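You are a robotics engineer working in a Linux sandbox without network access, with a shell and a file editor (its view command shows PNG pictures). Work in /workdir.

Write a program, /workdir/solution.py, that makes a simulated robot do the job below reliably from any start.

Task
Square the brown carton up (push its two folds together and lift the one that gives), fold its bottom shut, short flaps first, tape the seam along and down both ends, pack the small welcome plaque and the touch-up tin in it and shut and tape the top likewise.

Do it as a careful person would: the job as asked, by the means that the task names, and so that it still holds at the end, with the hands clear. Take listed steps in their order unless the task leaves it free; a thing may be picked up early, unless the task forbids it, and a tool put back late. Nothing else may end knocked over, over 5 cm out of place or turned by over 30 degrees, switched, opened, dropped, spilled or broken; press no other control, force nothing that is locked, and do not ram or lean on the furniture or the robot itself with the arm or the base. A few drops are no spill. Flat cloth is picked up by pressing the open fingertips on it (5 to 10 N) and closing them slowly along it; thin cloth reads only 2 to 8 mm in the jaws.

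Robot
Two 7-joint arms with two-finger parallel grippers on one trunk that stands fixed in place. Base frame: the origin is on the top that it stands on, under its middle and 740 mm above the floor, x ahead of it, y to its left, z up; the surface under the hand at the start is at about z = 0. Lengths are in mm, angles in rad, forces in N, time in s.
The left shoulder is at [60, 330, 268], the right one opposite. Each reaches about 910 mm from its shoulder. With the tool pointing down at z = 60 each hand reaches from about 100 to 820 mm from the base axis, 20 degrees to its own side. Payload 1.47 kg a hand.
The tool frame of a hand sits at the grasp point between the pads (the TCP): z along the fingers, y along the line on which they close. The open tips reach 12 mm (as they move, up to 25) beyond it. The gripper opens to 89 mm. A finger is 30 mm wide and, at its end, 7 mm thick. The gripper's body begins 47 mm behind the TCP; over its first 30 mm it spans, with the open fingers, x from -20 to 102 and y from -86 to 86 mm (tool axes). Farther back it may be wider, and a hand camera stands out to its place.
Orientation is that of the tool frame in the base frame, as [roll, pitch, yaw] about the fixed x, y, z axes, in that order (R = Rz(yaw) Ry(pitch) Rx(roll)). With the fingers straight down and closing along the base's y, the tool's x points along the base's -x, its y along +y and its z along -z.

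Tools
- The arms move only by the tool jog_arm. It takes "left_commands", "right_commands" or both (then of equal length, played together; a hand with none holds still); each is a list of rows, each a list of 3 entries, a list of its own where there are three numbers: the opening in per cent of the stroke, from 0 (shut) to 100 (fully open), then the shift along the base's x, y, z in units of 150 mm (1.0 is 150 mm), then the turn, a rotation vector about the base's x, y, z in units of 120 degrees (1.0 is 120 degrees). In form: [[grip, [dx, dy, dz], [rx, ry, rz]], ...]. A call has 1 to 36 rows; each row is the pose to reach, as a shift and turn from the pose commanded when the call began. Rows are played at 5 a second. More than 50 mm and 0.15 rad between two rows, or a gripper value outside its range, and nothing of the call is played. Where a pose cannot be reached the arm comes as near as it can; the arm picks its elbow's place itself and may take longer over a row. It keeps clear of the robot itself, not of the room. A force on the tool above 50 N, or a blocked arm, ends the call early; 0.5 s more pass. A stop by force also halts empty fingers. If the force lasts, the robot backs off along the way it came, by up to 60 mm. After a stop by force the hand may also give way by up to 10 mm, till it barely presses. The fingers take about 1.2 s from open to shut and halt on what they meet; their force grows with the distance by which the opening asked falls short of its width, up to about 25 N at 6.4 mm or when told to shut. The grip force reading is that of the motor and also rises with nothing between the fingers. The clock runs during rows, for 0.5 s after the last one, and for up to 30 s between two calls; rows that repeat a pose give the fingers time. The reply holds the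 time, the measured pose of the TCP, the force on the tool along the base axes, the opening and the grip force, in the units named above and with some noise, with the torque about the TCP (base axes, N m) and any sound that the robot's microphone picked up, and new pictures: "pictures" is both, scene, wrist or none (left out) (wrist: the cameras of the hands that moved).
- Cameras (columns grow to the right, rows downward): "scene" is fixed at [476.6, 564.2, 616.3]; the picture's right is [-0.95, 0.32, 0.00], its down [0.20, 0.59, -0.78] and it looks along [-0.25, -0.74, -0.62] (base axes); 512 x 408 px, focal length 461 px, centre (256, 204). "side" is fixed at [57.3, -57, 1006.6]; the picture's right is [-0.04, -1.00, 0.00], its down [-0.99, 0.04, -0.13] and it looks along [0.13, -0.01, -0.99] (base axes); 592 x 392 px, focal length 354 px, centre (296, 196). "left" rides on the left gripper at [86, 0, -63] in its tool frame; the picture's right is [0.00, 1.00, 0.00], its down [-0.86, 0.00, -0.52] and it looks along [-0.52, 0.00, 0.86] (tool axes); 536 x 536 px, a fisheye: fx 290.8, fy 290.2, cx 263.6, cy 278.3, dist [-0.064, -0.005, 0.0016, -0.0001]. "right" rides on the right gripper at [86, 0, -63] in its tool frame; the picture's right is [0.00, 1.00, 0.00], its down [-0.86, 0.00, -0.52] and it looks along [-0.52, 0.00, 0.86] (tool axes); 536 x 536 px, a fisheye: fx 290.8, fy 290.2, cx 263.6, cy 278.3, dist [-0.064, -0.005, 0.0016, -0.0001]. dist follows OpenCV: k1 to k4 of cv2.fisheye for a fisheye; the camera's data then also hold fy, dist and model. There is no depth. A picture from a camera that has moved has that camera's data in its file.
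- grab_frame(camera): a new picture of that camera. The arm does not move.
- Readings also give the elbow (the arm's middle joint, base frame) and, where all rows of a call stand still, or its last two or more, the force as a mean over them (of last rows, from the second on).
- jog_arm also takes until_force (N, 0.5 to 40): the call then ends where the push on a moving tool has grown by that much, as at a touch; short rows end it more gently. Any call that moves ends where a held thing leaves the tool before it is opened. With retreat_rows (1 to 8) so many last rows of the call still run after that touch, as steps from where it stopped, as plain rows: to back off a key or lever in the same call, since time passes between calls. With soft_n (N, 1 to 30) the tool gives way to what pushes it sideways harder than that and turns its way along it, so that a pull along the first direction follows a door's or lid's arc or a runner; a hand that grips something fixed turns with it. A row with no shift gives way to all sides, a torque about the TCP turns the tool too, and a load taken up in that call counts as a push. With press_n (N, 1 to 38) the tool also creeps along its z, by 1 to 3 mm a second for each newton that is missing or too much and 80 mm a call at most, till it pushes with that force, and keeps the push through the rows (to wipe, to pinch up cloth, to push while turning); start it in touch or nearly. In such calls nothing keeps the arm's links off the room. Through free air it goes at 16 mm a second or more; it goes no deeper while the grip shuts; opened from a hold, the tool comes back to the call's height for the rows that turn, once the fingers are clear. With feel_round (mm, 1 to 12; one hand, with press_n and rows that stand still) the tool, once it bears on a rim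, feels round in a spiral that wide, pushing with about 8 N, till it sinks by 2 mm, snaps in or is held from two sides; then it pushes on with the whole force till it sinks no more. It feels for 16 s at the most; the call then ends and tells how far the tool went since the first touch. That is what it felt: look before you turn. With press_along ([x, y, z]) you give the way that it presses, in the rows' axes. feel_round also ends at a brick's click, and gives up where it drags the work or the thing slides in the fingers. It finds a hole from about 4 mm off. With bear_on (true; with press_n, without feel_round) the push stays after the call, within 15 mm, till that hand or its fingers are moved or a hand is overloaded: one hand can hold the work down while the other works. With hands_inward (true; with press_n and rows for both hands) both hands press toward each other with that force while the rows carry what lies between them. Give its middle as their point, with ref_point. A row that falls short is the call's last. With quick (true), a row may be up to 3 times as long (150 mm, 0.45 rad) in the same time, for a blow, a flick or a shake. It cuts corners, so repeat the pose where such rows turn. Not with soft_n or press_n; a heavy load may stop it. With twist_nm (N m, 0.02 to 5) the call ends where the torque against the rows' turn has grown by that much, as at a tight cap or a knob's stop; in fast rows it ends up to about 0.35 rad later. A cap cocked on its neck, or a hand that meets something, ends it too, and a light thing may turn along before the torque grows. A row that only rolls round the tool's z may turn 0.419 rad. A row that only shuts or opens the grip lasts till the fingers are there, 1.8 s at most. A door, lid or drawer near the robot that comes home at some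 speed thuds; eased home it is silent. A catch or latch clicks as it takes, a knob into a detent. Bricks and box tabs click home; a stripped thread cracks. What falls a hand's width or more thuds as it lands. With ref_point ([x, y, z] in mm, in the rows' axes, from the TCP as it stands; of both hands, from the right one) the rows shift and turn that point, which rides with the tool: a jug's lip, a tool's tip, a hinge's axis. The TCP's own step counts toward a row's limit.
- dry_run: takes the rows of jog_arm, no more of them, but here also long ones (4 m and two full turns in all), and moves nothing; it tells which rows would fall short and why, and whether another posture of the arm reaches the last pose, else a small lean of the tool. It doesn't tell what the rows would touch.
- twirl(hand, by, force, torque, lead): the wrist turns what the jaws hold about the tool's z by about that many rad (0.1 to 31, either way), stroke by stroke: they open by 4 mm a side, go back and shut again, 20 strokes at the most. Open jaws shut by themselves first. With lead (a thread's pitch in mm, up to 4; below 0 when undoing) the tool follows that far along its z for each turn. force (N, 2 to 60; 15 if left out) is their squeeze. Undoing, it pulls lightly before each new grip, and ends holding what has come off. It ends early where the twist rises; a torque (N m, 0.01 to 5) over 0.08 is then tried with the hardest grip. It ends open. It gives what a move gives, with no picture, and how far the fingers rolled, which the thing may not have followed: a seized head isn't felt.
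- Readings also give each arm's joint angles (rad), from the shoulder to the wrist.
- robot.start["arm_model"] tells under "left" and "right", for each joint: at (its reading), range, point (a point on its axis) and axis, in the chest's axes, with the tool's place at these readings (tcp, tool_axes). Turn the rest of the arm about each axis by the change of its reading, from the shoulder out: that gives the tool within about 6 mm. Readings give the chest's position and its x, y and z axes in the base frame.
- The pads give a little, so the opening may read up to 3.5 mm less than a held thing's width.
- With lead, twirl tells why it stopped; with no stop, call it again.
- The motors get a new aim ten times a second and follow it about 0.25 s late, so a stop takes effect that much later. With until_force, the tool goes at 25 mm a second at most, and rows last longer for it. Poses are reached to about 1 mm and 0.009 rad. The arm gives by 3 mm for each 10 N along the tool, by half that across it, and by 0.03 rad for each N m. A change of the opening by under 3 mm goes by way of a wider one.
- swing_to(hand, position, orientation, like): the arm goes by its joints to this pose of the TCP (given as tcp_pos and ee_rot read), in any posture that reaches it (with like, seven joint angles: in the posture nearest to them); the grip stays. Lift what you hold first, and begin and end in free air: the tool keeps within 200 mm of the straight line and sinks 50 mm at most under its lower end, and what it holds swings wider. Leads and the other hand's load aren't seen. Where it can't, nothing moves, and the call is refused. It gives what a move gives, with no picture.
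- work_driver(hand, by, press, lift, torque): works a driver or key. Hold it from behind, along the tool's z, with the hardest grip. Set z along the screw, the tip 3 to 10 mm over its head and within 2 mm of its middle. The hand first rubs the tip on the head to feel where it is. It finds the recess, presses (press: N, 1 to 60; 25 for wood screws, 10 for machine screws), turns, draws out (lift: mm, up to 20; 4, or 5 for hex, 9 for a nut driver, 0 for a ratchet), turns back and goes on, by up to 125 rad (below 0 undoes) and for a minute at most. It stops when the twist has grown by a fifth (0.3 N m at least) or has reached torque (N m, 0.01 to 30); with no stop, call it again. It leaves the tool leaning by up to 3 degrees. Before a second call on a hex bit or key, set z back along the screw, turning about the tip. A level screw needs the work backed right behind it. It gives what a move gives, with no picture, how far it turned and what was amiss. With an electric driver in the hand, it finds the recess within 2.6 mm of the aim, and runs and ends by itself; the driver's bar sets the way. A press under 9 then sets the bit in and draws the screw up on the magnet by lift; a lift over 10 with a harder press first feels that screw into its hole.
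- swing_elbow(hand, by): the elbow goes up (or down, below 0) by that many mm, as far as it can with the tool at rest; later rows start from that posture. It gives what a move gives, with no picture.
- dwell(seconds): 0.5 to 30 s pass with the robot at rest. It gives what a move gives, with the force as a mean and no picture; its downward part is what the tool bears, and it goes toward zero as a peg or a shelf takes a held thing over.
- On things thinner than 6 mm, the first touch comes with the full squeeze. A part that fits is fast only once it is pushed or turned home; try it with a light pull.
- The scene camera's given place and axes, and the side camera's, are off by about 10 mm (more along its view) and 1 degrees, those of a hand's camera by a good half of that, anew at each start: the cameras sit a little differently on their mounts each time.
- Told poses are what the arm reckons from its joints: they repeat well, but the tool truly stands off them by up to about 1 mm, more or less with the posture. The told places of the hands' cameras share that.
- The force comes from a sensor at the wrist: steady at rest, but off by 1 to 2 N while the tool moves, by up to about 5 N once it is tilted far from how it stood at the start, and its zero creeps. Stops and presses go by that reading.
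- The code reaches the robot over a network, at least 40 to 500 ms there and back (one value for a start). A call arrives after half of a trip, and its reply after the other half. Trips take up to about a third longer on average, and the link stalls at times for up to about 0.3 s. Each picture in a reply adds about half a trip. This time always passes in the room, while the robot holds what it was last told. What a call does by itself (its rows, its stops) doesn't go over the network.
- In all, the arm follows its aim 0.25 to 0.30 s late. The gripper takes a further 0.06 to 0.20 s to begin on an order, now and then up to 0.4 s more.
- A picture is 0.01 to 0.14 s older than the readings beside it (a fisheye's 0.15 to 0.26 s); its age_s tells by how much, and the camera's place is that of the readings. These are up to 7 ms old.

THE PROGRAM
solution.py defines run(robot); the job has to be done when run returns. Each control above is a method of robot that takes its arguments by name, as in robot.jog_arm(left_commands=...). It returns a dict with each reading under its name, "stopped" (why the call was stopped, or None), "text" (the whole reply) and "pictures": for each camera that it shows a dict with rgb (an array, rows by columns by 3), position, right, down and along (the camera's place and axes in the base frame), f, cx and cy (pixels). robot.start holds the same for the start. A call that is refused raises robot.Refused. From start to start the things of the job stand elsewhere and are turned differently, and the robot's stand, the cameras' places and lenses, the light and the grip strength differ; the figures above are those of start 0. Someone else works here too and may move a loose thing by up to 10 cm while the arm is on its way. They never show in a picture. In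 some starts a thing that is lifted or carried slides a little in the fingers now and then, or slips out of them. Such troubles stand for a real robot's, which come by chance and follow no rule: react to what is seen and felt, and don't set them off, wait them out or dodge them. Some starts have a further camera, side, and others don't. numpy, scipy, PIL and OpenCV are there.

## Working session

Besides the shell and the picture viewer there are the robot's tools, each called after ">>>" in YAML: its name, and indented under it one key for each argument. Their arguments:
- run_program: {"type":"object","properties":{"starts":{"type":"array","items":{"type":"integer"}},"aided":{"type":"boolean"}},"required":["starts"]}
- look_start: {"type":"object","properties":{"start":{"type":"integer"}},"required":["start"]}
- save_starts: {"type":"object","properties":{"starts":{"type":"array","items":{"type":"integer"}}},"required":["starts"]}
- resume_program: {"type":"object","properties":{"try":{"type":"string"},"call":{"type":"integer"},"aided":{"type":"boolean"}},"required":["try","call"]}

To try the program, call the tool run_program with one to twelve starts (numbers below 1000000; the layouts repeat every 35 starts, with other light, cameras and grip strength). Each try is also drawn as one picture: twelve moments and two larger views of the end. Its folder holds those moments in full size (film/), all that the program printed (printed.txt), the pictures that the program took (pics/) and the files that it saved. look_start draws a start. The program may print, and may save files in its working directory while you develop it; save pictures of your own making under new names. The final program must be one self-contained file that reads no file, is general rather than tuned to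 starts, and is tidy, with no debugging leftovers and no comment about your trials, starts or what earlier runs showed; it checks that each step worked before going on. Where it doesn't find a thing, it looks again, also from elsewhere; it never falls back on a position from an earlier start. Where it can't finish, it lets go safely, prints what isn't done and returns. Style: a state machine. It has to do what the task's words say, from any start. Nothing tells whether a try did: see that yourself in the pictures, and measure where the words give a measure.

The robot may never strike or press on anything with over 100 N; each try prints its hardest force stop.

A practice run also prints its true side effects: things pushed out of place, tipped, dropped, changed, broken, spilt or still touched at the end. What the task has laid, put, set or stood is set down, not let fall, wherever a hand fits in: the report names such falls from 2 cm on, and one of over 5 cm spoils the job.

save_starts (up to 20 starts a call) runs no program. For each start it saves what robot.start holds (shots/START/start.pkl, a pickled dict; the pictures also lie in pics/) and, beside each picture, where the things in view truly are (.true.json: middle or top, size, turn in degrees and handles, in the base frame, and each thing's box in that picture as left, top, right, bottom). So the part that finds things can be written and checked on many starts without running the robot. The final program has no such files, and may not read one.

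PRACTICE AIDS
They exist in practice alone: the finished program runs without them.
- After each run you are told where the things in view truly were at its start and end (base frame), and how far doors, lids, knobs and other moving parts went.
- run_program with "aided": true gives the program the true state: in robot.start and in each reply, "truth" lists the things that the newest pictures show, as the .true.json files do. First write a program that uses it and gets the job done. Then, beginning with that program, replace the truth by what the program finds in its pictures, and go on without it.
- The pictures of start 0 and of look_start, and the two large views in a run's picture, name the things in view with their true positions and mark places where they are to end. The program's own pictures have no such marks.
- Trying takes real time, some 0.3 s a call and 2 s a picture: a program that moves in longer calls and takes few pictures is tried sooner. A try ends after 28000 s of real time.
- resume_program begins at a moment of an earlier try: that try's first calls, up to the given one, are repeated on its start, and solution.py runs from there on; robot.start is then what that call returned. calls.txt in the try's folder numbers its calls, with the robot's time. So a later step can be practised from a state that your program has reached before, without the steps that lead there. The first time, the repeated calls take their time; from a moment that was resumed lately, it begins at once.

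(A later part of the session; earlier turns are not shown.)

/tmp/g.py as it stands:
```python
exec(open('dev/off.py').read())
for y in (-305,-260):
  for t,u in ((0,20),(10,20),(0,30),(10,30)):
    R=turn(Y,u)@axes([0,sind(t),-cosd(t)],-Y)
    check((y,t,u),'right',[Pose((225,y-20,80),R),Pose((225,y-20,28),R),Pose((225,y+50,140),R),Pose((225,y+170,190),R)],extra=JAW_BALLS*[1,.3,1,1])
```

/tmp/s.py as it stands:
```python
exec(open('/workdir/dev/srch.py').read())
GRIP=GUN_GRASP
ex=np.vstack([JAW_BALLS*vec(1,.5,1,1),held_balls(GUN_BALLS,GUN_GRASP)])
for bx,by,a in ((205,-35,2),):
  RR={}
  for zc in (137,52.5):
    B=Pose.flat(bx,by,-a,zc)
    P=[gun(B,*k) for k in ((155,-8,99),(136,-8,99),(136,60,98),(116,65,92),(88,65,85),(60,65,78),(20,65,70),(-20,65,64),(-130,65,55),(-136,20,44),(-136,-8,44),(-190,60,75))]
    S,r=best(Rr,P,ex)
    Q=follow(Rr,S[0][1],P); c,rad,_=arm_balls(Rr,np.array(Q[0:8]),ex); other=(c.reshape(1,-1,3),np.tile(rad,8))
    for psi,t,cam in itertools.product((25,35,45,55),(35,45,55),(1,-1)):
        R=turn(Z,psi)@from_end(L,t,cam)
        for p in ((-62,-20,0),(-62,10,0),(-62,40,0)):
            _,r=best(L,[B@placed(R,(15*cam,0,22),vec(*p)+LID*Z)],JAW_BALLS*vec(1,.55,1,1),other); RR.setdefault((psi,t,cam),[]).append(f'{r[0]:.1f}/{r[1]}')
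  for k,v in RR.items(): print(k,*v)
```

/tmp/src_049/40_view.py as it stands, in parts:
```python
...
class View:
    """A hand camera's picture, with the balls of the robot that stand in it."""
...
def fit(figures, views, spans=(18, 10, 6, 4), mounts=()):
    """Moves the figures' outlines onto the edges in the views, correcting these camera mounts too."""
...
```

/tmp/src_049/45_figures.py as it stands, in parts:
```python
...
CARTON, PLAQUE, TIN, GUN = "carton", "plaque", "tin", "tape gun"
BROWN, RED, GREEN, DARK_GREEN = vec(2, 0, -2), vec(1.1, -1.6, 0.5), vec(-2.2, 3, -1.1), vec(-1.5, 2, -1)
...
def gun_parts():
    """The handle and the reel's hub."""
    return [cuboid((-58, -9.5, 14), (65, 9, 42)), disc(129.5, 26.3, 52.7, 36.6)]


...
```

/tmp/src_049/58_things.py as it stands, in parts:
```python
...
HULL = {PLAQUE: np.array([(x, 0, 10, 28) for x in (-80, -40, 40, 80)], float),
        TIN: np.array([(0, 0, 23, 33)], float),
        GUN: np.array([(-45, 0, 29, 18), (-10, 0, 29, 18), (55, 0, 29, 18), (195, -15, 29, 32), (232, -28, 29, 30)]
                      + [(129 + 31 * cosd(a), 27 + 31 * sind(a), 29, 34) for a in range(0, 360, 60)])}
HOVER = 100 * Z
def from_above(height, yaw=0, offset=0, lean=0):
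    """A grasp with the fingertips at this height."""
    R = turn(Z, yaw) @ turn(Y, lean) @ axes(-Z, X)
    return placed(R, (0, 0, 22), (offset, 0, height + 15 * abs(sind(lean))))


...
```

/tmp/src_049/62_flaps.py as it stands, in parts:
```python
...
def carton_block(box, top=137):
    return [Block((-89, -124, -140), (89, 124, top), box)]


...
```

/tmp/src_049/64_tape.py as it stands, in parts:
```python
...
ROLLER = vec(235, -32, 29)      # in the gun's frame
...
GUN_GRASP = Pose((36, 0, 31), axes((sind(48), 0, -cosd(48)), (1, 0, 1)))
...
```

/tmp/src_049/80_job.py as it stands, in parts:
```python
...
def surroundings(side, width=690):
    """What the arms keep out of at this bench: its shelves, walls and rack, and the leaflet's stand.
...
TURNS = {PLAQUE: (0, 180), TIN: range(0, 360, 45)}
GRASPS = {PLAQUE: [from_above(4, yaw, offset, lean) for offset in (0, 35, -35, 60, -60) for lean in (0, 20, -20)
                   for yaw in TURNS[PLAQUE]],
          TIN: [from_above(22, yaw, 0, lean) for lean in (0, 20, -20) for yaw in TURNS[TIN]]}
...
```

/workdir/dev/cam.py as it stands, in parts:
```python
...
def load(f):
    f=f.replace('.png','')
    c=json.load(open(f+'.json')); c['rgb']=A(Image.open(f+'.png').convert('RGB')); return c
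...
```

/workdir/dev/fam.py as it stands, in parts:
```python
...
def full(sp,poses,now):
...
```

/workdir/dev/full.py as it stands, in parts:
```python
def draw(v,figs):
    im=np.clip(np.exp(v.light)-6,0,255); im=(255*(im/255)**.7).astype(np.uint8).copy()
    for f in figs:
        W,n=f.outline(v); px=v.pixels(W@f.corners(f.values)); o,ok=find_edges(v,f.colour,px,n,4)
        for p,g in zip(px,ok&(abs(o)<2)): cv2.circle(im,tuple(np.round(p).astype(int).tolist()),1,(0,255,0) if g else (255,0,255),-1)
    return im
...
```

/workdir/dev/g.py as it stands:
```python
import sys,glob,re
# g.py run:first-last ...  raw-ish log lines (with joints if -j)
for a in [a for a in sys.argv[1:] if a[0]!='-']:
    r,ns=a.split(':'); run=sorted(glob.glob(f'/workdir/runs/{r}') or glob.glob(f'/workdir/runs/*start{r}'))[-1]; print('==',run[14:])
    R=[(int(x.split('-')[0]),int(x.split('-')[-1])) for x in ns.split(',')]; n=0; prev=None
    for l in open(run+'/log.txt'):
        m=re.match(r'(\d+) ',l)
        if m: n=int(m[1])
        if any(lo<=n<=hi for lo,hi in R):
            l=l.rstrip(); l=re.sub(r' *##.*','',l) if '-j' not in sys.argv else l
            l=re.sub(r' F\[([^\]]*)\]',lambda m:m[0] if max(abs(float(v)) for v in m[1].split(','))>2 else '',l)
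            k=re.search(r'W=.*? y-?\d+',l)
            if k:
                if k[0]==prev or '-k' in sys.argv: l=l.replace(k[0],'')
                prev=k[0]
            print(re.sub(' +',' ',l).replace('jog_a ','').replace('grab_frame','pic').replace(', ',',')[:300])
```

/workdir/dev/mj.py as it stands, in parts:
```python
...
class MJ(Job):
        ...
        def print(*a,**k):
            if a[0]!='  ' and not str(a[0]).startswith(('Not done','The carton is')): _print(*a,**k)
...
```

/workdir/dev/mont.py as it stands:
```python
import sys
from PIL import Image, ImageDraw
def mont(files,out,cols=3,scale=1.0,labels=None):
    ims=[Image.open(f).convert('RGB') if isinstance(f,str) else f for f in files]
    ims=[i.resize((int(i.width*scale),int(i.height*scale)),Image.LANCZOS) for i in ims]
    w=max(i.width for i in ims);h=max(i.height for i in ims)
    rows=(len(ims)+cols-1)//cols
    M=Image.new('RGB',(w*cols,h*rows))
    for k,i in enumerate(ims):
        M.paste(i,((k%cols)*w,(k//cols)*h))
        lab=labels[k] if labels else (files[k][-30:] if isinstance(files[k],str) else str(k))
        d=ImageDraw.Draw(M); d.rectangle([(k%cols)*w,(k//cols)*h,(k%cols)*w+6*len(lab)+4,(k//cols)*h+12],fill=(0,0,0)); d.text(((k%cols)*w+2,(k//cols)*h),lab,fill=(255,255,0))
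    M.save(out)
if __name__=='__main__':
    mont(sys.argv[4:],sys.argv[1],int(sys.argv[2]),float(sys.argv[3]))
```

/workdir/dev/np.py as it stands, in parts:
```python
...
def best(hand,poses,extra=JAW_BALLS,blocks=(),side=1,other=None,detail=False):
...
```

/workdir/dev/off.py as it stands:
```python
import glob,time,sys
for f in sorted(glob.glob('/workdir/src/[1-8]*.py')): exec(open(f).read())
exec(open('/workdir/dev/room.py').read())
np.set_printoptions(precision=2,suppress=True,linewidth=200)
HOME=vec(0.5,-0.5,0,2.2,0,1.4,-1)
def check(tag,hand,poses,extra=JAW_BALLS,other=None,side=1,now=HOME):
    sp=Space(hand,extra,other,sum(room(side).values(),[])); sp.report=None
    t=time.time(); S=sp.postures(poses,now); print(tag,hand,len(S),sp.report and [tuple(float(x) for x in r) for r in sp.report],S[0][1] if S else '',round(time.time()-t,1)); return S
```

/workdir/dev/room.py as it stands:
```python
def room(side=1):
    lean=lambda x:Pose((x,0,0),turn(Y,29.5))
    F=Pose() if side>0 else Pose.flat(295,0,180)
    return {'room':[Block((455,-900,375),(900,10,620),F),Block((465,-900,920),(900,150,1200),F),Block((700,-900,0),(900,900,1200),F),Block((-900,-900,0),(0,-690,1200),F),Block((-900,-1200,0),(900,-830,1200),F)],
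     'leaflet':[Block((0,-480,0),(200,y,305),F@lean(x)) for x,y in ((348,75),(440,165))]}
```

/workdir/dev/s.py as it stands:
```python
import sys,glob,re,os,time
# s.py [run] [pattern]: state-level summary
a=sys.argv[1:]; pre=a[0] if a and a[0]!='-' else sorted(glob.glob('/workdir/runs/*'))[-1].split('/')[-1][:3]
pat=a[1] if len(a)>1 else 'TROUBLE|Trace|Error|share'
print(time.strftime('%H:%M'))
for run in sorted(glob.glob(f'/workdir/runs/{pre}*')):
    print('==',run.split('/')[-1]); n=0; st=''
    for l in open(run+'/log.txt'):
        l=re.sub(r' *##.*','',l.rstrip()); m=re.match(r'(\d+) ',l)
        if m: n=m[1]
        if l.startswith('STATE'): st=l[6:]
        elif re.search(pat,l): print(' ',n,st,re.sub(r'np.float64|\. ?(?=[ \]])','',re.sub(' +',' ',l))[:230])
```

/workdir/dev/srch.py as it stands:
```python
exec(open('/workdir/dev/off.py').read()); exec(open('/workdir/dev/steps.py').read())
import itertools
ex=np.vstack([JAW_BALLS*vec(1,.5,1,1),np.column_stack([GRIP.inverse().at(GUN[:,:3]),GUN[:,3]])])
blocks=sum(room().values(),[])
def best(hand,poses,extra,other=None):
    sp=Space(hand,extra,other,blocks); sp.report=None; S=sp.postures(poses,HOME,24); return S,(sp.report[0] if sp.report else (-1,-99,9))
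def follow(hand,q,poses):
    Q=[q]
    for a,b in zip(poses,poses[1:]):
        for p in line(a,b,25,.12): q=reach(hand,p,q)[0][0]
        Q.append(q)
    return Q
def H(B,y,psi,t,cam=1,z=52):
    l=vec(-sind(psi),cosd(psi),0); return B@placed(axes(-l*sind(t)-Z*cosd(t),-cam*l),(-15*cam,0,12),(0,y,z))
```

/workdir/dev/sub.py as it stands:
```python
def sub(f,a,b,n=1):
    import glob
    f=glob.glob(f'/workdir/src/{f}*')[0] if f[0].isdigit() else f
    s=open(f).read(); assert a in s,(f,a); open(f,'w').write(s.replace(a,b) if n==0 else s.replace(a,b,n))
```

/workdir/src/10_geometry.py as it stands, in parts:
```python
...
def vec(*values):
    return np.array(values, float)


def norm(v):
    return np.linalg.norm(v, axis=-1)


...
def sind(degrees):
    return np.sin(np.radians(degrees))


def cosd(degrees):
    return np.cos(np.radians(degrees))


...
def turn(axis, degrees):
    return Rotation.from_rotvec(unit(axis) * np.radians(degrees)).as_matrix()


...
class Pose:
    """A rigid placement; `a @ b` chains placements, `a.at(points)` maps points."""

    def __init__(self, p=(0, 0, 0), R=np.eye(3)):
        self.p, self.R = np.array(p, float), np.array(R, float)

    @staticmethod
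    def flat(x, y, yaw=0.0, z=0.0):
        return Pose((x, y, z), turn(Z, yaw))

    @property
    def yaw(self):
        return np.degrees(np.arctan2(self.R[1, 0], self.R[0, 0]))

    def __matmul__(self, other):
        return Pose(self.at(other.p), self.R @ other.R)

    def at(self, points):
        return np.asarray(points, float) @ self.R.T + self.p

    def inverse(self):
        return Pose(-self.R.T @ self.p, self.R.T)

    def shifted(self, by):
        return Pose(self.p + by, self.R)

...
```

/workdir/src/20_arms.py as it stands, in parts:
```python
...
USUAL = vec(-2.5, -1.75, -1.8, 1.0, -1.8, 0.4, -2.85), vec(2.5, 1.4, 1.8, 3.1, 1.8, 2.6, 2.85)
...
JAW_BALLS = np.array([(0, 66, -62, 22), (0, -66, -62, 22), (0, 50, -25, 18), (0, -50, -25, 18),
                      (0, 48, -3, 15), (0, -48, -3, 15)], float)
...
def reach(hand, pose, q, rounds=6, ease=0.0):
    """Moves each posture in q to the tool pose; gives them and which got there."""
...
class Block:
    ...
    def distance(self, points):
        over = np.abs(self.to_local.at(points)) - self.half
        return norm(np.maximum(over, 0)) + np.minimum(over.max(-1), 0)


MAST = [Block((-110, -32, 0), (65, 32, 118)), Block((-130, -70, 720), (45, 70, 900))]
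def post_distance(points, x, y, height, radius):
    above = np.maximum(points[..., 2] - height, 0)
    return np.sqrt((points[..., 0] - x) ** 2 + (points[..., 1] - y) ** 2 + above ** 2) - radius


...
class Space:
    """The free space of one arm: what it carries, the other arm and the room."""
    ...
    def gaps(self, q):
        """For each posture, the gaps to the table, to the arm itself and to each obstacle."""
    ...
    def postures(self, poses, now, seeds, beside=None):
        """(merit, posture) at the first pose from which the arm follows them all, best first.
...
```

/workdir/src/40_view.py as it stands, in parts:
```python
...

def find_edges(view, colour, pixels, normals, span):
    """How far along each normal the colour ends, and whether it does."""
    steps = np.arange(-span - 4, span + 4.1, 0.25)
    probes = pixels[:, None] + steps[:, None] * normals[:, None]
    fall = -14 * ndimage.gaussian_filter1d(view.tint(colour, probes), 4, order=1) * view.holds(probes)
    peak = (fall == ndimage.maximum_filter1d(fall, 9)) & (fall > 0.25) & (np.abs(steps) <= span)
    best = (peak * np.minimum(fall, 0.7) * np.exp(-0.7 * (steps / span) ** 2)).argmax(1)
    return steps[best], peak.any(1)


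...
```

View /tmp/a.png

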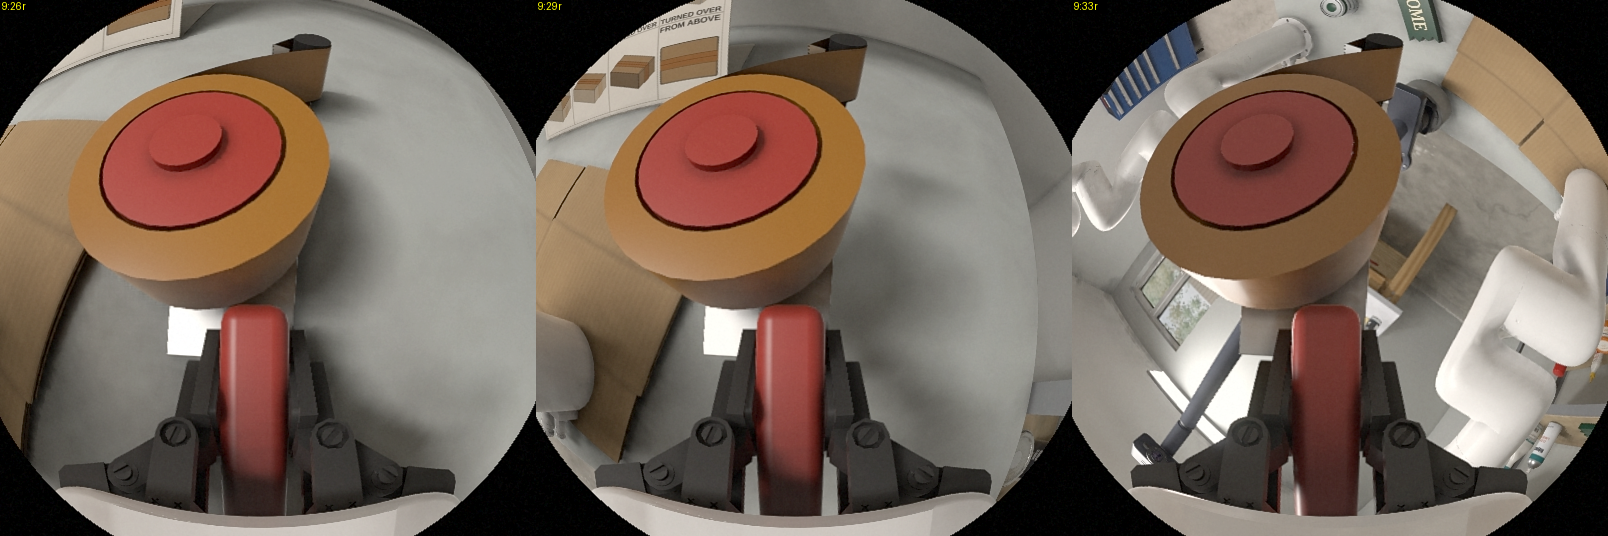

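```bash
cd /workdir && export OMP_NUM_THREADS=1 && python3 - <<'E'
exec(open('dev/sub.py').read())
sub('40','''    @property
    def pose(self):
        return Pose.flat(*self.values[:3])

    def corners(self, values):
        return Pose.flat(*values[:3]).at(np.vstack(self.build(*values[3:])))
''','''    def placement(self, values):
        return Pose.flat(*values[:3])

    @property
    def pose(self):
        return self.placement(self.values)

    def corners(self, values):
        return self.placement(values).at(np.vstack(self.build(*values[3:])))
''')
sub('40','''def find_edges(''','''class HeldFigure(Figure):
    """A thing between the fingers. Its values are how far it has slid along the pads and turned in them."""

    def __init__(self, colour, build, tool, grasp):
        super().__init__(colour, build)
        self.tool, self.grasp, self.doubt = tool, grasp, vec(15, 15, 20)

    def placement(self, values):
        return self.tool @ Pose((values[0], 0, values[1]), turn(Y, values[2])) @ self.grasp.inverse()


def find_edges(''')
E
cat > dev/lv.py <<'E'
exec(open('/workdir/dev/off.py').read())
import pickle; sys.path.insert(0,'/workdir/dev')
from mont import *
exec(open('/workdir/dev/full.py').read().split('TRUE=')[0])
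def lv(r,n):
    run=sorted(glob.glob(f'/workdir/runs/{r}') or glob.glob(f'/workdir/runs/*start{r}'))[-1]
    cam,p,m,b,t,poses=pickle.load(open(f'{run}/view_{n:03d}.pkl','rb')); p['rgb']=cv2.imdecode(p['rgb'],1); v=View(p,m,b); v.truth=t; v.tools={h:Pose(*x) for h,x in poses.items()}; v.cam=cam; return v
E
cat > /tmp/h.py <<'E'
exec(open('/workdir/dev/lv.py').read())
ims=[]
for n in (26,29,33):
    v=lv('052_start9',n); v.balls=v.balls[:0]
    for parts in (gun_parts,lambda:gun_parts()[1:],lambda:[np.array([(129.5+36.6*cosd(a),26.3+36.6*sind(a),52.7) for a in range(0,360,5)])]):
      for d in ((0,0,0),(8,-8,15),(-8,8,-15),(0,0,25)):
        g=GUN_GRASP@Pose((d[0],0,d[1]),turn(Y,d[2]))
        f=HeldFigure(RED,parts,v.tools[RIGHT],g); fit([f],[v],(30,18,10,6,4,3,2))
        G=f.pose.inverse()@f.tool
        print(n,d,G.p,'lean %.2f'%np.degrees(np.arctan2(G.R[0,2],-G.R[2,2])),'roller',(GUN_GRASP@G.inverse()).at(ROLLER),'%.2f'%f.match,f.seen)
      if parts is gun_parts: ims.append(Image.fromarray(draw(v,[f])))
mont(ims,'/tmp/a.png',3,1,['']*3)
E
python3 /tmp/h.py
```

```text
26 (0, 0, 0) [40.83  0.   22.26] lean 50.01 roller [230.29 -32.    30.91] 0.88 557
26 (8, -8, 15) [40.72  0.   22.33] lean 50.04 roller [230.4  -32.    30.76] 0.88 554
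26 (-8, 8, -15) [40.99  0.   21.98] lean 50.11 roller [230.14 -32.    30.87] 0.88 563
26 (0, 0, 25) [40.81  0.   21.91] lean 50.24 roller [230.32 -32.    30.51] 0.88 577
26 (0, 0, 0) [36.79  0.   32.  ] lean 45.89 roller [234.19 -32.    35.31] 1.00 101
26 (8, -8, 15) [36.6   0.   32.56] lean 45.65 roller [234.38 -32.    35.59] 1.00 101
26 (-8, 8, -15) [36.92  0.   31.61] lean 46.09 roller [234.06 -32.    34.98] 1.00 101
26 (0, 0, 25) [36.87  0.   31.69] lean 46.07 roller [234.11 -32.    34.98] 1.00 101
26 (0, 0, 0) [36.6   0.   31.97] lean 46.07 roller [234.39 -32.    34.72] 1.00 97
26 (8, -8, 15) [36.38  0.   32.52] lean 45.83 roller [234.61 -32.    35.  ] 1.00 97
26 (-8, 8, -15) [36.78  0.   31.49] lean 46.31 roller [234.21 -32.    34.37] 1.00 96
26 (0, 0, 25) [36.7   0.   31.55] lean 46.30 roller [234.29 -32.    34.33] 1.00 97
29 (0, 0, 0) [41.8   0.   20.64] lean 50.70 roller [229.38 -32.    30.24] 0.89 627
29 (8, -8, 15) [41.97  0.   20.32] lean 50.82 roller [229.22 -32.    30.16] 0.89 676
29 (-8, 8, -15) [41.98 -0.   20.45] lean 50.73 roller [229.21 -32.    30.34] 0.88 629
29 (0, 0, 25) [41.93 -0.   20.31] lean 50.87 roller [229.26 -32.    30.01] 0.89 644
29 (0, 0, 0) [36.83  0.   32.  ] lean 45.91 roller [234.14 -32.    35.22] 1.00 101
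29 (8, -8, 15) [36.66  0.   32.54] lean 45.68 roller [234.32 -32.    35.49] 1.00 101
29 (-8, 8, -15) [37.   -0.   31.56] lean 46.13 roller [233.97 -32.    34.91] 1.00 101
29 (0, 0, 25) [36.97 -0.   31.6 ] lean 46.16 roller [234.01 -32.    34.78] 1.00 101
29 (0, 0, 0) [36.71  0.   31.77] lean 46.22 roller [234.28 -32.    34.38] 1.00 97
29 (8, -8, 15) [36.51 -0.   32.32] lean 45.97 roller [234.49 -32.    34.7 ] 1.00 97
29 (-8, 8, -15) [36.79  0.   31.41] lean 46.44 roller [234.2  -32.    33.97] 1.00 96
29 (0, 0, 25) [36.82 -0.   31.46] lean 46.42 roller [234.18 -32.    33.99] 1.00 96
33 (0, 0, 0) [40.33  0.   25.55] lean 48.43 roller [230.69 -32.    33.  ] 0.89 483
33 (8, -8, 15) [40.16  0.   25.91] lean 48.29 roller [230.86 -32.    33.11] 0.89 477
33 (-8, 8, -15) [40.51  0.   25.25] lean 48.53 roller [230.52 -32.    32.94] 0.89 488
33 (0, 0, 25) [40.43 -0.   25.28] lean 48.57 roller [230.6  -32.    32.78] 0.89 488
33 (0, 0, 0) [38.48  0.   30.28] lean 46.33 roller [232.47 -32.    35.44] 1.00 101
33 (8, -8, 15) [38.16  0.   31.11] lean 45.98 roller [232.79 -32.    35.85] 1.00 101
33 (-8, 8, -15) [38.6  -0.   29.97] lean 46.48 roller [232.36 -32.    35.25] 1.00 101
33 (0, 0, 25) [38.56  0.   30.04] lean 46.43 roller [232.4  -32.    35.34] 1.00 101
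33 (0, 0, 0) [38.09  0.   30.75] lean 46.25 roller [232.87 -32.    35.26] 1.00 96
33 (8, -8, 15) [37.95 -0.   31.08] lean 46.11 roller [233.02 -32.    35.41] 1.00 96
33 (-8, 8, -15) [38.3   0.   30.23] lean 46.48 roller [232.66 -32.    34.98] 1.00 96
33 (0, 0, 25) [38.23 -0.   30.37] lean 46.44 roller [232.73 -32.    35.  ] 1.00 96
```

```bash
cd /workdir && export OMP_NUM_THREADS=1 && cat > /tmp/gf.py <<'E'
exec(open('/workdir/dev/off.py').read())
g=GUN_GRASP if sys.argv[1]=='a' else from_above(14,0,45,0)
load=np.column_stack([g.inverse().at(HULL[GUN][:, :3]), HULL[GUN][:, 3]])
jaws=JAW_BALLS*vec(1,.68,1,1)
for yaw in (-30,0,25):
    print(sys.argv[1],'yaw',yaw)
    for y in (-450,-480,-510,-550,-600,-650):
        o=[]
        for x in (0,50,100,150):
            P=Pose.flat(x,y,yaw); gr=np.abs(P.at(HULL[GUN][:, :3])[:, 1]) + HULL[GUN][:, 3]
            sp=Space(RIGHT,jaws,None,surroundings(1,max(690,gr[1]+115,gr.max()+60))); sp.report=None
            S=sp.postures([(P@g).shifted(HOVER),P@g],HOME,100)
            o.append(f"{'+' if S else '-'}{sp.report[0][0]:5.2f}/{sp.report[0][1]:3d}" if sp.report else '-         ')
        print(y,*o)
E
python3 /tmp/gf.py a > /tmp/o1 & python3 /tmp/gf.py b >/tmp/o2; wait; paste /tmp/o1 /tmp/o2
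```

```text
a yaw -30	b yaw -30
-450 - 0.07/ -4 -          -          -         	-450 --1.00/-17 --1.00/ 23 --1.00/ 37 + 0.06/ 46
-480 - 0.03/ 15 -          -          -         	-480 --1.00/ 41 - 0.00/ 46 - 0.05/ 46 + 0.14/ 46
-510 + 0.08/ 24 -          -          -         	-510 + 0.11/ 46 + 0.11/ 46 + 0.15/ 46 + 0.23/ 46
-550 + 0.17/ 44 - 0.06/-10 -          -         	-550 + 0.25/ 46 + 0.25/ 46 + 0.28/ 46 + 0.35/ 46
-600 + 0.30/ 44 + 0.20/ 44 + 0.14/ 44 + 0.11/ 44	-600 + 0.40/ 46 + 0.41/ 46 + 0.42/ 46 + 0.40/ 46
-650 + 0.40/ 44 + 0.35/ 44 + 0.30/ 44 + 0.29/ 44	-650 + 0.45/ 46 + 0.45/ 46 + 0.48/ 46 + 0.53/ 46
a yaw 0	b yaw 0
-450 - 0.17/ -2 - 0.03/-15 -          -         	-450 -          -          --1.00/ 20 - 0.02/ 46
-480 + 0.21/ 26 + 0.10/ 14 -          -         	-480 --1.00/ 13 --1.00/ 18 --1.00/ 42 + 0.10/ 46
-510 + 0.33/ 44 + 0.21/ 44 + 0.09/ 44 - 0.05/-39	-510 - 0.02/ 43 - 0.03/ 46 + 0.09/ 46 + 0.18/ 46
-550 + 0.40/ 44 + 0.31/ 44 + 0.22/ 44 + 0.16/ 44	-550 + 0.17/ 46 + 0.17/ 46 + 0.22/ 46 + 0.27/ 45
-600 + 0.47/ 44 + 0.40/ 44 + 0.36/ 44 + 0.32/ 44	-600 + 0.34/ 46 + 0.34/ 46 + 0.38/ 46 + 0.40/ 46
-650 + 0.62/ 44 + 0.52/ 44 + 0.44/ 44 + 0.42/ 44	-650 + 0.40/ 46 + 0.40/ 46 + 0.41/ 46 + 0.47/ 46
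a yaw 25	b yaw 25
-450 - 0.37/ -5 - 0.25/-17 - 0.13/ -9 -         	-450 -          -          -          --1.00/ 34
-480 + 0.40/ 22 + 0.31/ 13 + 0.21/ 21 + 0.14/ 36	-480 -          -          --1.00/ 16 - 0.03/ 46
-510 + 0.41/ 44 + 0.38/ 43 + 0.30/ 44 + 0.24/ 44	-510 --1.00/ 33 --1.00/ 28 - 0.02/ 42 + 0.12/ 46
-550 + 0.52/ 33 + 0.41/ 33 + 0.40/ 33 + 0.36/ 33	-550 + 0.10/ 46 + 0.11/ 46 + 0.15/ 46 + 0.23/ 46
-600 + 0.68/ 30 + 0.58/ 30 + 0.50/ 30 + 0.45/ 30	-600 + 0.28/ 46 + 0.28/ 46 + 0.31/ 46 + 0.38/ 46
-650 + 0.82/ 30 + 0.75/ 30 + 0.67/ 30 + 0.62/ 30	-650 + 0.41/ 46 + 0.40/ 46 + 0.40/ 46 + 0.40/ 46
```

```bash
cd /workdir && export OMP_NUM_THREADS=1 && cat > /tmp/gf.py <<'E'
exec(open('/workdir/dev/off.py').read())
g=GUN_GRASP
jaws=JAW_BALLS*vec(1,.68,1,1)
box=Pose.flat(205,-35,-2,137); B=surroundings(-1)+carton_block(box,118)
tops=[from_above(14,0,40,lean) for lean in (0,-25,25)]+[from_above(14,180,40,lean) for lean in (0,-25,25)]
res=[]
for yaw in range(int(sys.argv[1]),360,30):
  for x in range(60,331,45):
    for y in (-290,-260,-230,-200,130,160,190,220,260):
        P=Pose.flat(x,y,yaw); c=P.at(HULL[GUN][:,:3]); r=HULL[GUN][:,3]
        gap=min([(b.distance(c)-r).min() for b in B+MAST]+[(post_distance(c,60,s*330,200,63)-r).min() for s in(1,-1)])
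        body=c[3:]; 
        if gap<15 or body[:,0].max()>320 or body[:,1].min()<-310 or (norm(np.maximum((body[:,:2]-(200,-190))*(1,-1),0))>125).any(): continue
        sp=Space(RIGHT,jaws,None,B); S=sp.postures([(P@g).shifted(HOVER),P@g],HOME,60)
        if not S: continue
        a=sp.report[0]; sl=Space(LEFT,jaws,None,B); best=None
        for k,t in enumerate(tops):
            L=sl.postures([(P@t).shifted(HOVER),P@t],HOME,40)
            if L and (not best or L[0][0]>best[0]): best=(L[0][0],k,sl.report[0][:2])
        if best: print(x,y,yaw,'gap %.0f'%gap,'R %.2f %d'%a[:2],'L',best[1],'%.2f %d'%best[2])
E
python3 /tmp/gf.py 0 > /tmp/o1 & python3 /tmp/gf.py 15 >/tmp/o2; wait; cat /tmp/o1 /tmp/o2 | awk '$7>=0.25 && $8>=25' | sort -k5,5nr | head -50
```

```text
330 220 120 gap 55 R 0.53 34 L 5 0.51 51
330 220 135 gap 41 R 0.59 41 L 5 0.54 51
330 190 135 gap 40 R 1.00 32 L 5 0.59 41
330 260 135 gap 33 R 0.60 41 L 5 0.49 51
330 260 150 gap 16 R 1.00 42 L 5 0.51 51
```

```bash
cd /workdir && export OMP_NUM_THREADS=1 && cat > /tmp/gf.py <<'E'
exec(open('/workdir/dev/off.py').read())
jaws=JAW_BALLS*vec(1,.9,1,1); B=surroundings(-1)
def f(hand,P,G,B):
    sp=Space(hand,jaws,None,B); best=None
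    for g in G:
        L=sp.postures([(P@g).shifted(HOVER),P@g],HOME,40)
        if L and (not best or L[0][0]>best[0]): best=(L[0][0],sp.report[0][:2],L[0][1][0])
    return '%.2f/%2d/%4.1f'%(*best[1],best[2]) if best else '     -      '
name=sys.argv[1]
for yaw in ((0,45,90) if name==PLAQUE else (0,)):
  print(name,yaw,'y=-130,-180,-230,-280')
  for x in (20,-30,-80,-130,-180,-230,-280):
    print('%4d'%x,*[f(RIGHT,Pose.flat(x,y,yaw),GRASPS[name][:len(TURNS[name])],B) for y in (-130,-180,-230,-280)])
if name==TIN:
  B2=B+carton_block(Pose.flat(205,-35,-2,137),118)
  for p in ((315,215,120),(305,215,115),(300,230,120),(315,200,110),(310,230,110),(320,210,125)):
    print(p,f(RIGHT,Pose.flat(*p),[GUN_GRASP],B2),f(LEFT,Pose.flat(*p),[from_above(14,a,40,0) for a in(0,180)],B2))
E
python3 /tmp/gf.py plaque > /tmp/o1 & python3 /tmp/gf.py tin >/tmp/o2; wait; cat /tmp/o1 /tmp/o2
```

```text
plaque 0 y=-130,-180,-230,-280
  20      -            -            -            -      
 -30 0.07/17/ 1.5      -            -            -      
 -80      -            -            -            -      
-130      -       0.16/10/ 1.8 0.15/20/-2.5 0.07/36/-2.5
-180      -            -            -       0.23/35/-2.4
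-230      -            -            -       0.30/34/ 2.2
-280      -            -            -       0.55/34/ 1.7
plaque 45 y=-130,-180,-230,-280
  20      -            -            -            -      
 -30 0.08/ 8/ 1.4      -            -            -      
 -80      -            -            -            -      
-130      -            -       0.07/ 8/ 2.1 0.07/36/-2.5
-180      -            -       0.29/ 1/-2.4 0.22/36/-2.4
-230      -            -       0.41/ 1/ 1.7 0.37/36/-2.3
-280      -            -       0.49/ 1/ 2.5 0.45/36/ 2.4
plaque 90 y=-130,-180,-230,-280
  20      -            -            -            -      
 -30      -            -            -            -      
 -80 0.12/13/ 2.2      -            -            -      
-130      -            -       0.15/36/-2.5 0.07/36/-2.5
-180      -            -       0.30/11/-2.4 0.23/36/-2.3
-230      -            -            -       0.31/36/ 2.1
-280      -            -            -       0.45/36/ 2.4
tin 0 y=-130,-180,-230,-280
  20      -            -            -            -      
 -30 0.06/34/ 1.6      -            -            -      
 -80 0.12/21/ 2.2      -            -            -      
-130      -       0.16/17/ 1.8 0.15/44/-2.5 0.08/47/-2.4
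-180      -            -       0.30/19/-2.4 0.23/51/-2.4
-230      -            -       0.42/ 1/ 1.7 0.32/46/ 2.1
-280      -            -       0.49/ 1/ 2.5 0.46/44/ 2.4
(315, 215, 120)      -       0.21/46/ 1.2
(305, 215, 115)      -       0.19/46/ 1.2
(300, 230, 120)      -       0.18/46/ 1.2
(315, 200, 110)      -       0.24/46/ 1.2
(310, 230, 110)      -       0.21/46/ 1.2
(320, 210, 125) 0.96/ 1/ 0.0 0.22/46/ 1.2
```

```bash
cd /workdir && export OMP_NUM_THREADS=1 && cat > /tmp/gf.py <<'E'
exec(open('/workdir/dev/off.py').read())
jaws=JAW_BALLS*vec(1,.68,1,1); B=surroundings(-1)+carton_block(Pose.flat(205,-35,-2,137),118)
USUAL[0][3]=float(sys.argv[1])
for p in ((330,220,120),(330,190,135),(315,215,120),(315,190,135),(300,190,135),(310,180,125),(300,170,130),(310,170,145),(285,180,130)):
    sp=Space(RIGHT,jaws,None,B); P=Pose.flat(*p)@GUN_GRASP; sp.report=None; L=sp.postures([P.shifted(HOVER),P],HOME,240)
    c=Pose.flat(*p).at(HULL[GUN][:,:3]); r=HULL[GUN][:,3]
    gap=min([(b.distance(c)-r).min() for b in B+MAST]+[(post_distance(c,60,s*330,200,63)-r).min() for s in(1,-1)])
    print(p,'gap %.0f'%gap,len(L),sp.report and tuple(map(float,sp.report[0])),L and L[0][1],L and sp.gaps(reach(RIGHT,P,L[0][1],20)[0])[0].round()[-3:])
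E
python3 /tmp/gf.py 1.0 > /tmp/o1 & python3 /tmp/gf.py 0.6 >/tmp/o2; wait; cat /tmp/o1 /tmp/o2
```

```text
(330, 220, 120) gap 55 12 (0.59, 31.0, 0.04) [-0.1   1.34  1.38  1.86 -0.88  0.59 -0.71] [250. 287.  31.]
(330, 190, 135) gap 40 76 (0.97, 34.0, 0.05) [-0.01  0.92  1.13  1.86  0.05  0.69 -1.53] [242. 279.  34.]
(315, 215, 120) gap 40 4 (0.6, 19.0, 0.05) [-0.12  1.33  1.37  1.91 -0.91  0.56 -0.67] [250. 288.  19.]
(315, 190, 135) gap 26 55 (0.89, 25.0, 0.04) [-0.07  1.01  1.22  1.91 -0.14  0.65 -1.39] [246. 283.  24.]
(300, 190, 135) gap 12 20 (0.79, 18.0, 0.04) [-0.12  1.13  1.31  1.94 -0.38  0.65 -1.21] [250. 287.  17.]
(310, 180, 125) gap 41 5 (0.82, 7.0, 0.05) [-0.18  1.1   1.3   2.04 -0.46  0.48 -1.04] [253. 291.   6.]
(300, 170, 130) gap 25 0 (0.96, -4.0, 0.05) [] []
(310, 170, 145) gap -17 88 (0.83, 15.0, 0.06) [ 0.53  0.53  0.43  1.83  0.75  1.03 -2.09] [218. 246.  15.]
(285, 180, 130) gap 14 1 (0.59, 2.0, 0.05) [-0.21  1.36  1.43  2.02 -0.84  0.67 -0.84] [258. 295.   2.]
(330, 220, 120) gap 55 11 (0.57, 32.0, 0.04) [-0.11  1.36  1.39  1.86 -0.9   0.6  -0.7 ] [250. 287.  32.]
(330, 190, 135) gap 40 74 (0.94, 34.0, 0.05) [-0.03  0.94  1.15  1.86  0.    0.68 -1.5 ] [243. 280.  34.]
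(315, 215, 120) gap 40 2 (0.59, 20.0, 0.05) [-0.12  1.35  1.38  1.91 -0.93  0.57 -0.66] [251. 288.  20.]
(315, 190, 135) gap 26 52 (0.85, 25.0, 0.04) [-0.09  1.06  1.25  1.9  -0.23  0.66 -1.33] [248. 285.  24.]
(300, 190, 135) gap 12 16 (0.7, 18.0, 0.04) [-0.14  1.22  1.36  1.93 -0.53  0.69 -1.11] [252. 289.  17.]
(310, 180, 125) gap 41 6 (0.81, 7.0, 0.05) [-0.18  1.11  1.3   2.04 -0.47  0.49 -1.03] [253. 291.   6.]
(300, 170, 130) gap 25 0 (0.97, -4.0, 0.05) [] []
(310, 170, 145) gap -17 83 (0.83, 15.0, 0.06) [ 0.53  0.53  0.43  1.83  0.75  1.03 -2.09] [218. 246.  15.]
(285, 180, 130) gap 14 1 (0.57, 2.0, 0.05) [-0.22  1.38  1.44  2.02 -0.86  0.68 -0.82] [258. 295.   2.]
```

```bash
cd /workdir && python3 dev/s.py 049 'share' | sed 's/\(\.[0-9][0-9]\)[0-9]*/\1/g' | tr '\n' ';' | sed 's/==/\n/g; s/inspect_tape tape shares//g; s/tape tack share//g'; echo; python3 dev/s.py 049_start1 'SEE box' | head -22 | cut -c1-110; python3 dev/s.py 049_start26 'SEE box' | cut -c1-110
```

```text
20:54;
 049_start1;  200  1.0;  239  [(1.0), (1.0), (1.0)];  410  1.0;  447  [(1.0), (1.0), (1.0)];
 049_start12;  197  1.0;  233  [(1.0), (1.0), (1.0)];  398  1.0;  433  [(1.0), (1.0), (1.0)];
 049_start26;
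 049_start3;
 049_start30;  197  1.0;  232  [(1.0), (1.0), (1.0)];  399  1.0;  436  [(1.0), (1.0), (1.0)];
 049_start33;  192  1.0;  231  [(1.0), (1.0), (1.0)];  415  1.0;  454  [(1.0), (1.0), (1.0)];
 049_start5;  207  1.0;  245  [(1.0), (1.0), (1.0)];  410  1.0;  445  [(1.0), (1.0), (1.0)];
 049_start8;  196  1.0;  234  [(1.0), (1.0), (1.0)];  420  1.0;  460  [(1.0), (1.0), (1.0)];
20:54
== 049_start1
  88 stand_bottom_up SEE box [213 -7 1 70] match 0.93/289 2 err [-0.2 -0.2] 0.4
  111 fold_short SEE box [239 0 0 3 2 -1 4] match 0.79/312 2 err [-3.4 0.4] 0.2
  123 fold_long SEE box [238 7 -1 84 84 -2 2] match 0.76/342 2 err [-2.5 -0.1] 0.0
  150 slide_to_taping SEE box [236 6 -1 86 86 41 42] match 0.79/413 2 err [-0.7 -1] 0.2
  166 tack SEE box [205 -37 -2 86 86 41 42] match 0.84/410 2 err [-0.9 -1.6] 0.2
  200 tape SEE box [207 -37 -1 90 90 92 92] match 0.91/170 1 err [-0.2 -2] 0.6
  239 inspect_tape SEE box [206 -36 -2 90 90 90 91] match 0.86/372 2 err [-0.7 -0.7] 0.3
  242 slide_to_bench SEE box [206 -36 -2 90 90 91 91] match 0.84/371 2 err [-0.6 -0.6] 0.3
  255 turn_upright SEE box [245 -0 -0 90 90 91 91] match 0.87/392 2 err [-0.5 -0.5] 0.1
  281 pack_plaque SEE box [245 0 0 2 1 1 2] match 0.87/248 2 err [-0.1 -0.4] 0.2
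  307 pack_tin SEE box [244 0 -0 3 1 1 2] match 0.88/249 2 err [-0.8 -0.1] 0.2
  326 fold_short SEE box [244 0 -0 2 1 1 2] match 0.87/248 2 err [-0.8 -0.5] 0.2
  338 fold_long SEE box [244 -0 -0 84 84 1 2] match 0.84/271 2 err [-0.7 -0.4] 0.3
  364 slide_to_taping SEE box [244 0 0 86 86 42 42] match 0.93/344 2 err [-0.5 -0.1] 0.1
  380 tack SEE box [205 -35 -2 86 86 42 42] match 0.94/346 2 err [-0.3 -0.7] 0.2
  410 tape SEE box [206 -36 -2 90 90 92 93] match 0.95/157 1 err [-0.1 -1.4] 0.3
  447 inspect_tape SEE box [206 -38 -2 90 90 90 91] match 0.94/326 2 err [ 0.2 -0.4] 0.1
== 049_start12
  89 stand_bottom_up SEE box [214 -10 0 69] match 0.83/290 2 err [-0.9 -1.2] -0.2
  110 fold_short SEE box [240 -1 -0 2 -1 0 2] match 0.78/314 2 err [-1.7 -0.7] -0.2
20:54
== 049_start26
  87 stand_bottom_up SEE box [212 -11 -0 71] match 0.82/290 2 err [ 0.1 -3] 0.3
  110 fold_short SEE box [268 22 7 5 -0 -12 -12] match 0.08/386 2 err [111.9 70.5] 2.9
  110 fold_short SEE box [156 -43 5 5 1 5 2] match 0.71/329 2 err [-0.6 4.8] 0.7
  122 fold_short SEE box [173 -18 -2 4 4 4 3] match 0.76/346 2 err [-0.9 0.6] -0.2
  133 fold_short SEE box [201 30 -9 4 3 14 3] match 0.70/333 2 err [-1.1 0] 0.3
  143 fold_short SEE box [204 7 -24 0 -1 17 6] match 0.19/305 2 err [ -47 -121.3] -13.5
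  143 fold_short SEE box [253 127 -12 4 1 2 -0] match 0.66/350 2 err [ 2.3 -1.2] -1.7
```

```bash
cd /workdir && python3 dev/g.py 049_start1:99-122 049_start26:100-128 | cut -c1-250
```

```text
== 049_start1
99 196.6 L[215,143,93] F[0.1,9.7,1.3] w45 R[220,-156,94] F[-5.9,-6.5,1.1] w46 W=85 K[211,-5,88] p0 r0 y1
100 201.5 L[250,150,166] F[-1.6,7.5,1.0] w45 R[250,-150,166] F[-6.1,-6.1,-2.3] w45 W=90 K[243,0,170] p89 r0 y-1
101 203.2 L[250,150,133] F[-1.2,7.2,1.2] w44 R[250,-150,133] F[-5.8,-5.5,-0.6] w45 W=90 K[243,1,137] p89 r0 y-1
102 205.1 L[249,175,133] w44 R[250,-175,133] F[-5.8,1.7,-1.7] w44 W=89 K[242,0,137] p90 r0 y0
STATE fold_short
103 swing 206.5 L[259,224,174] w44 
104 swing 208.9 L[260,150,401] w44 
105 swing 211.1 R[253,-195,289] F[-6.1,1.4,-2.0] w44 
106 swing 213.2 R[320,-241,317] F[-6.2,1.9,-2.0] w44 
107 swing 215.2 R[265,-394,156] F[-3.5,1.1,0.1] w44 
108 swing 218.0 R[260,-151,400] w44 
109 dwell 219.1 L[260,150,400] w44 R[260,-151,400] w44 
110 pic left
111 pic right
SEE box [239. 0. 0. 3. 2. -1. 4.] match 0.79/312 2 err [-3.4 0.4] 0.2
112 222.5 L[260,150,400] w0 R[260,-150,400] w0 
113 swing 223.8 L[241,169,302] w0 
114 swing 225.1 R[242,-168,302] w0 
115 231.5 L[238,70,203] F[0.6,0.6,4.4] w0 R[240,-68,205] F[-1.5,-1.0,5.5] w0 W=88 lB=100 rB=102 K[241,8,136] p90 r0 y-1
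116 234.4 L[238,80,166] F[-0.5,-1.3,3.3] w0 R[240,-78,168] F[-0.5,3.4,3.6] w0 W=88 lB=141 rB=153 K[241,8,136] p90 r0 y-1
117 236.7 L[239,90,251] w0 R[240,-89,250] w0 W=88 lB=73 rB=80 K[241,7,137] p90 r0 y-1
118 238.0 L[240,90,331] w0 R[240,-89,330] w0 
STATE fold_long
119 swing 239.3 L[260,150,400] w0 
120 swing 240.5 R[260,-151,400] w0 
121 dwell 241.7 L[260,150,400] w0 R[260,-150,400] w0 
122 pic left
== 049_start26
100 swing 207.2 L[259,224,174] w44 W=89 K[243,0,137] p90 r-0 y0
101 swing 210.2 L[260,169,497] w44 
102 swing 211.6 L[260,150,400] w44 
103 swing 213.1 R[258,-223,173] w44 
104 swing 220.7 R[68,-172,517] w44 W=85 bB=34 K[156,-48,137] p90 r-0 y4
DEVIATES right [-0.71 0.33 0.15 2.65 0.84 1.83 2.49] [ 0.5 -1.31 -0.27 2.4 0.89 1.88 2.22] [ 0.95 -0.89 -0.35 2.15 -2.37 -1.51 -0.94]
105 swing 223.5 R[327,-204,847] w44 
106 swing 226.2 R[299,-178,634] w44 
107 swing 227.8 R[260,-150,399] w44 
108 dwell 229.1 L[260,150,400] w44 R[260,-150,400] w44 
109 pic left
110 pic right
SEE box [268. 22. 7. 5. -0. -12. -12.] match 0.08/386 2 err [111.9 70.5] 2.9
SEE box [156. -43. 5. 5. 1. 5. 2.] match 0.71/329 2 err [-0.6 4.8] 0.7
111 234.1 L[260,150,400] w0 R[260,-150,400] w0 W=85 bB=34 K[156,-48,137] p90 r0 y4
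112 swing 235.9 L[146,124,302] w0 
113 swing 238.5 R[149,-240,564] w0 
114 swing 241.0 R[173,-211,302] w0 
115 244.1 L[148,97,266] F[-0.8,4.7,0.8] w0 R[170,-183,265] F[-0.2,-5.2,-0.2] w0 W=88 bB=34 lB=3 K[158,-42,137] p90 r0 y4 !! stopped in row 12 (right hand): the force on the tool passed its limit at 69 N (the readings are from after the stop); the com
116 245.2 L[151,99,264] F[-1.2,8.2,2.2] w0 R[172,-181,261] F[0.5,-10.0,-0.4] w0 W=91 bB=34 rB=3 K[160,-44,139] p90 r-1 y4 !! stopped in row 2 (left hand): the force on the tool passed its limit at 56 N (the readings are from after the stop); the comm
117 246.5 L[150,100,274] w0 R[171,-178,280] F[0.0,-2.1,-0.8] w0 W=88 bB=34 lB=3 K[161,-39,137] p90 r-0 y5 !! stopped in row 3 (left hand): the force on the tool passed its limit at 62 N (the readings are from after the stop); the commanded pose is no
TROUBLE a short flap met something
STATE fold_short
118 swing 248.2 L[261,150,400] w0 W=87 bB=34 K[174,-19,137] p90 r0 y-1
119 swing 249.9 R[260,-150,400] w0 
120 dwell 251.3 L[260,150,400] w0 R[260,-150,400] w0 
121 pic left
122 pic right
SEE box [173. -18. -2. 4. 4. 4. 3.] match 0.76/346 2 err [-0.9 0.6] -0.2
123 swing 254.0 L[181,150,302] w0 
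124 swing 255.8 R[172,-186,302] w0 
125 259.0 L[180,122,265] F[-0.6,4.6,0.5] w0 R[172,-159,265] F[0.0,-5.8,-0.6] w0 W=87 bB=34 lB=4 K[174,-17,137] p90 r0 y-1 !! stopped in row 12 (left hand): the force on the tool passed its limit at 70 N (the readings are from after the stop); the com
126 260.1 L[182,124,265] F[0.0,3.0,0.0] w0 R[174,-156,258] F[-0.9,-9.2,0.2] w0 W=89 bB=34 lB=3 K[176,-17,139] p90 r-1 y-2 !! stopped in row 2 (left hand): the force on the tool passed its limit at 55 N (the readings are from after the stop); the comm
127 261.5 L[181,122,273] F[-0.3,4.2,-0.5] w0 R[173,-157,273] F[-0.1,-4.5,-1.3] w0 W=87 bB=34 lB=4 K[176,-20,150] p90 r-2 y-1 !! stopped in row 3 (left hand): the force on the tool passed its limit at 53 N (the readings are from after the stop); the c
TROUBLE a short flap met something
STATE fold_short
128 swing 263.0 L[260,150,400] w0 W=86 bB=34 K[202,30,137] p90 r0 y-9
```

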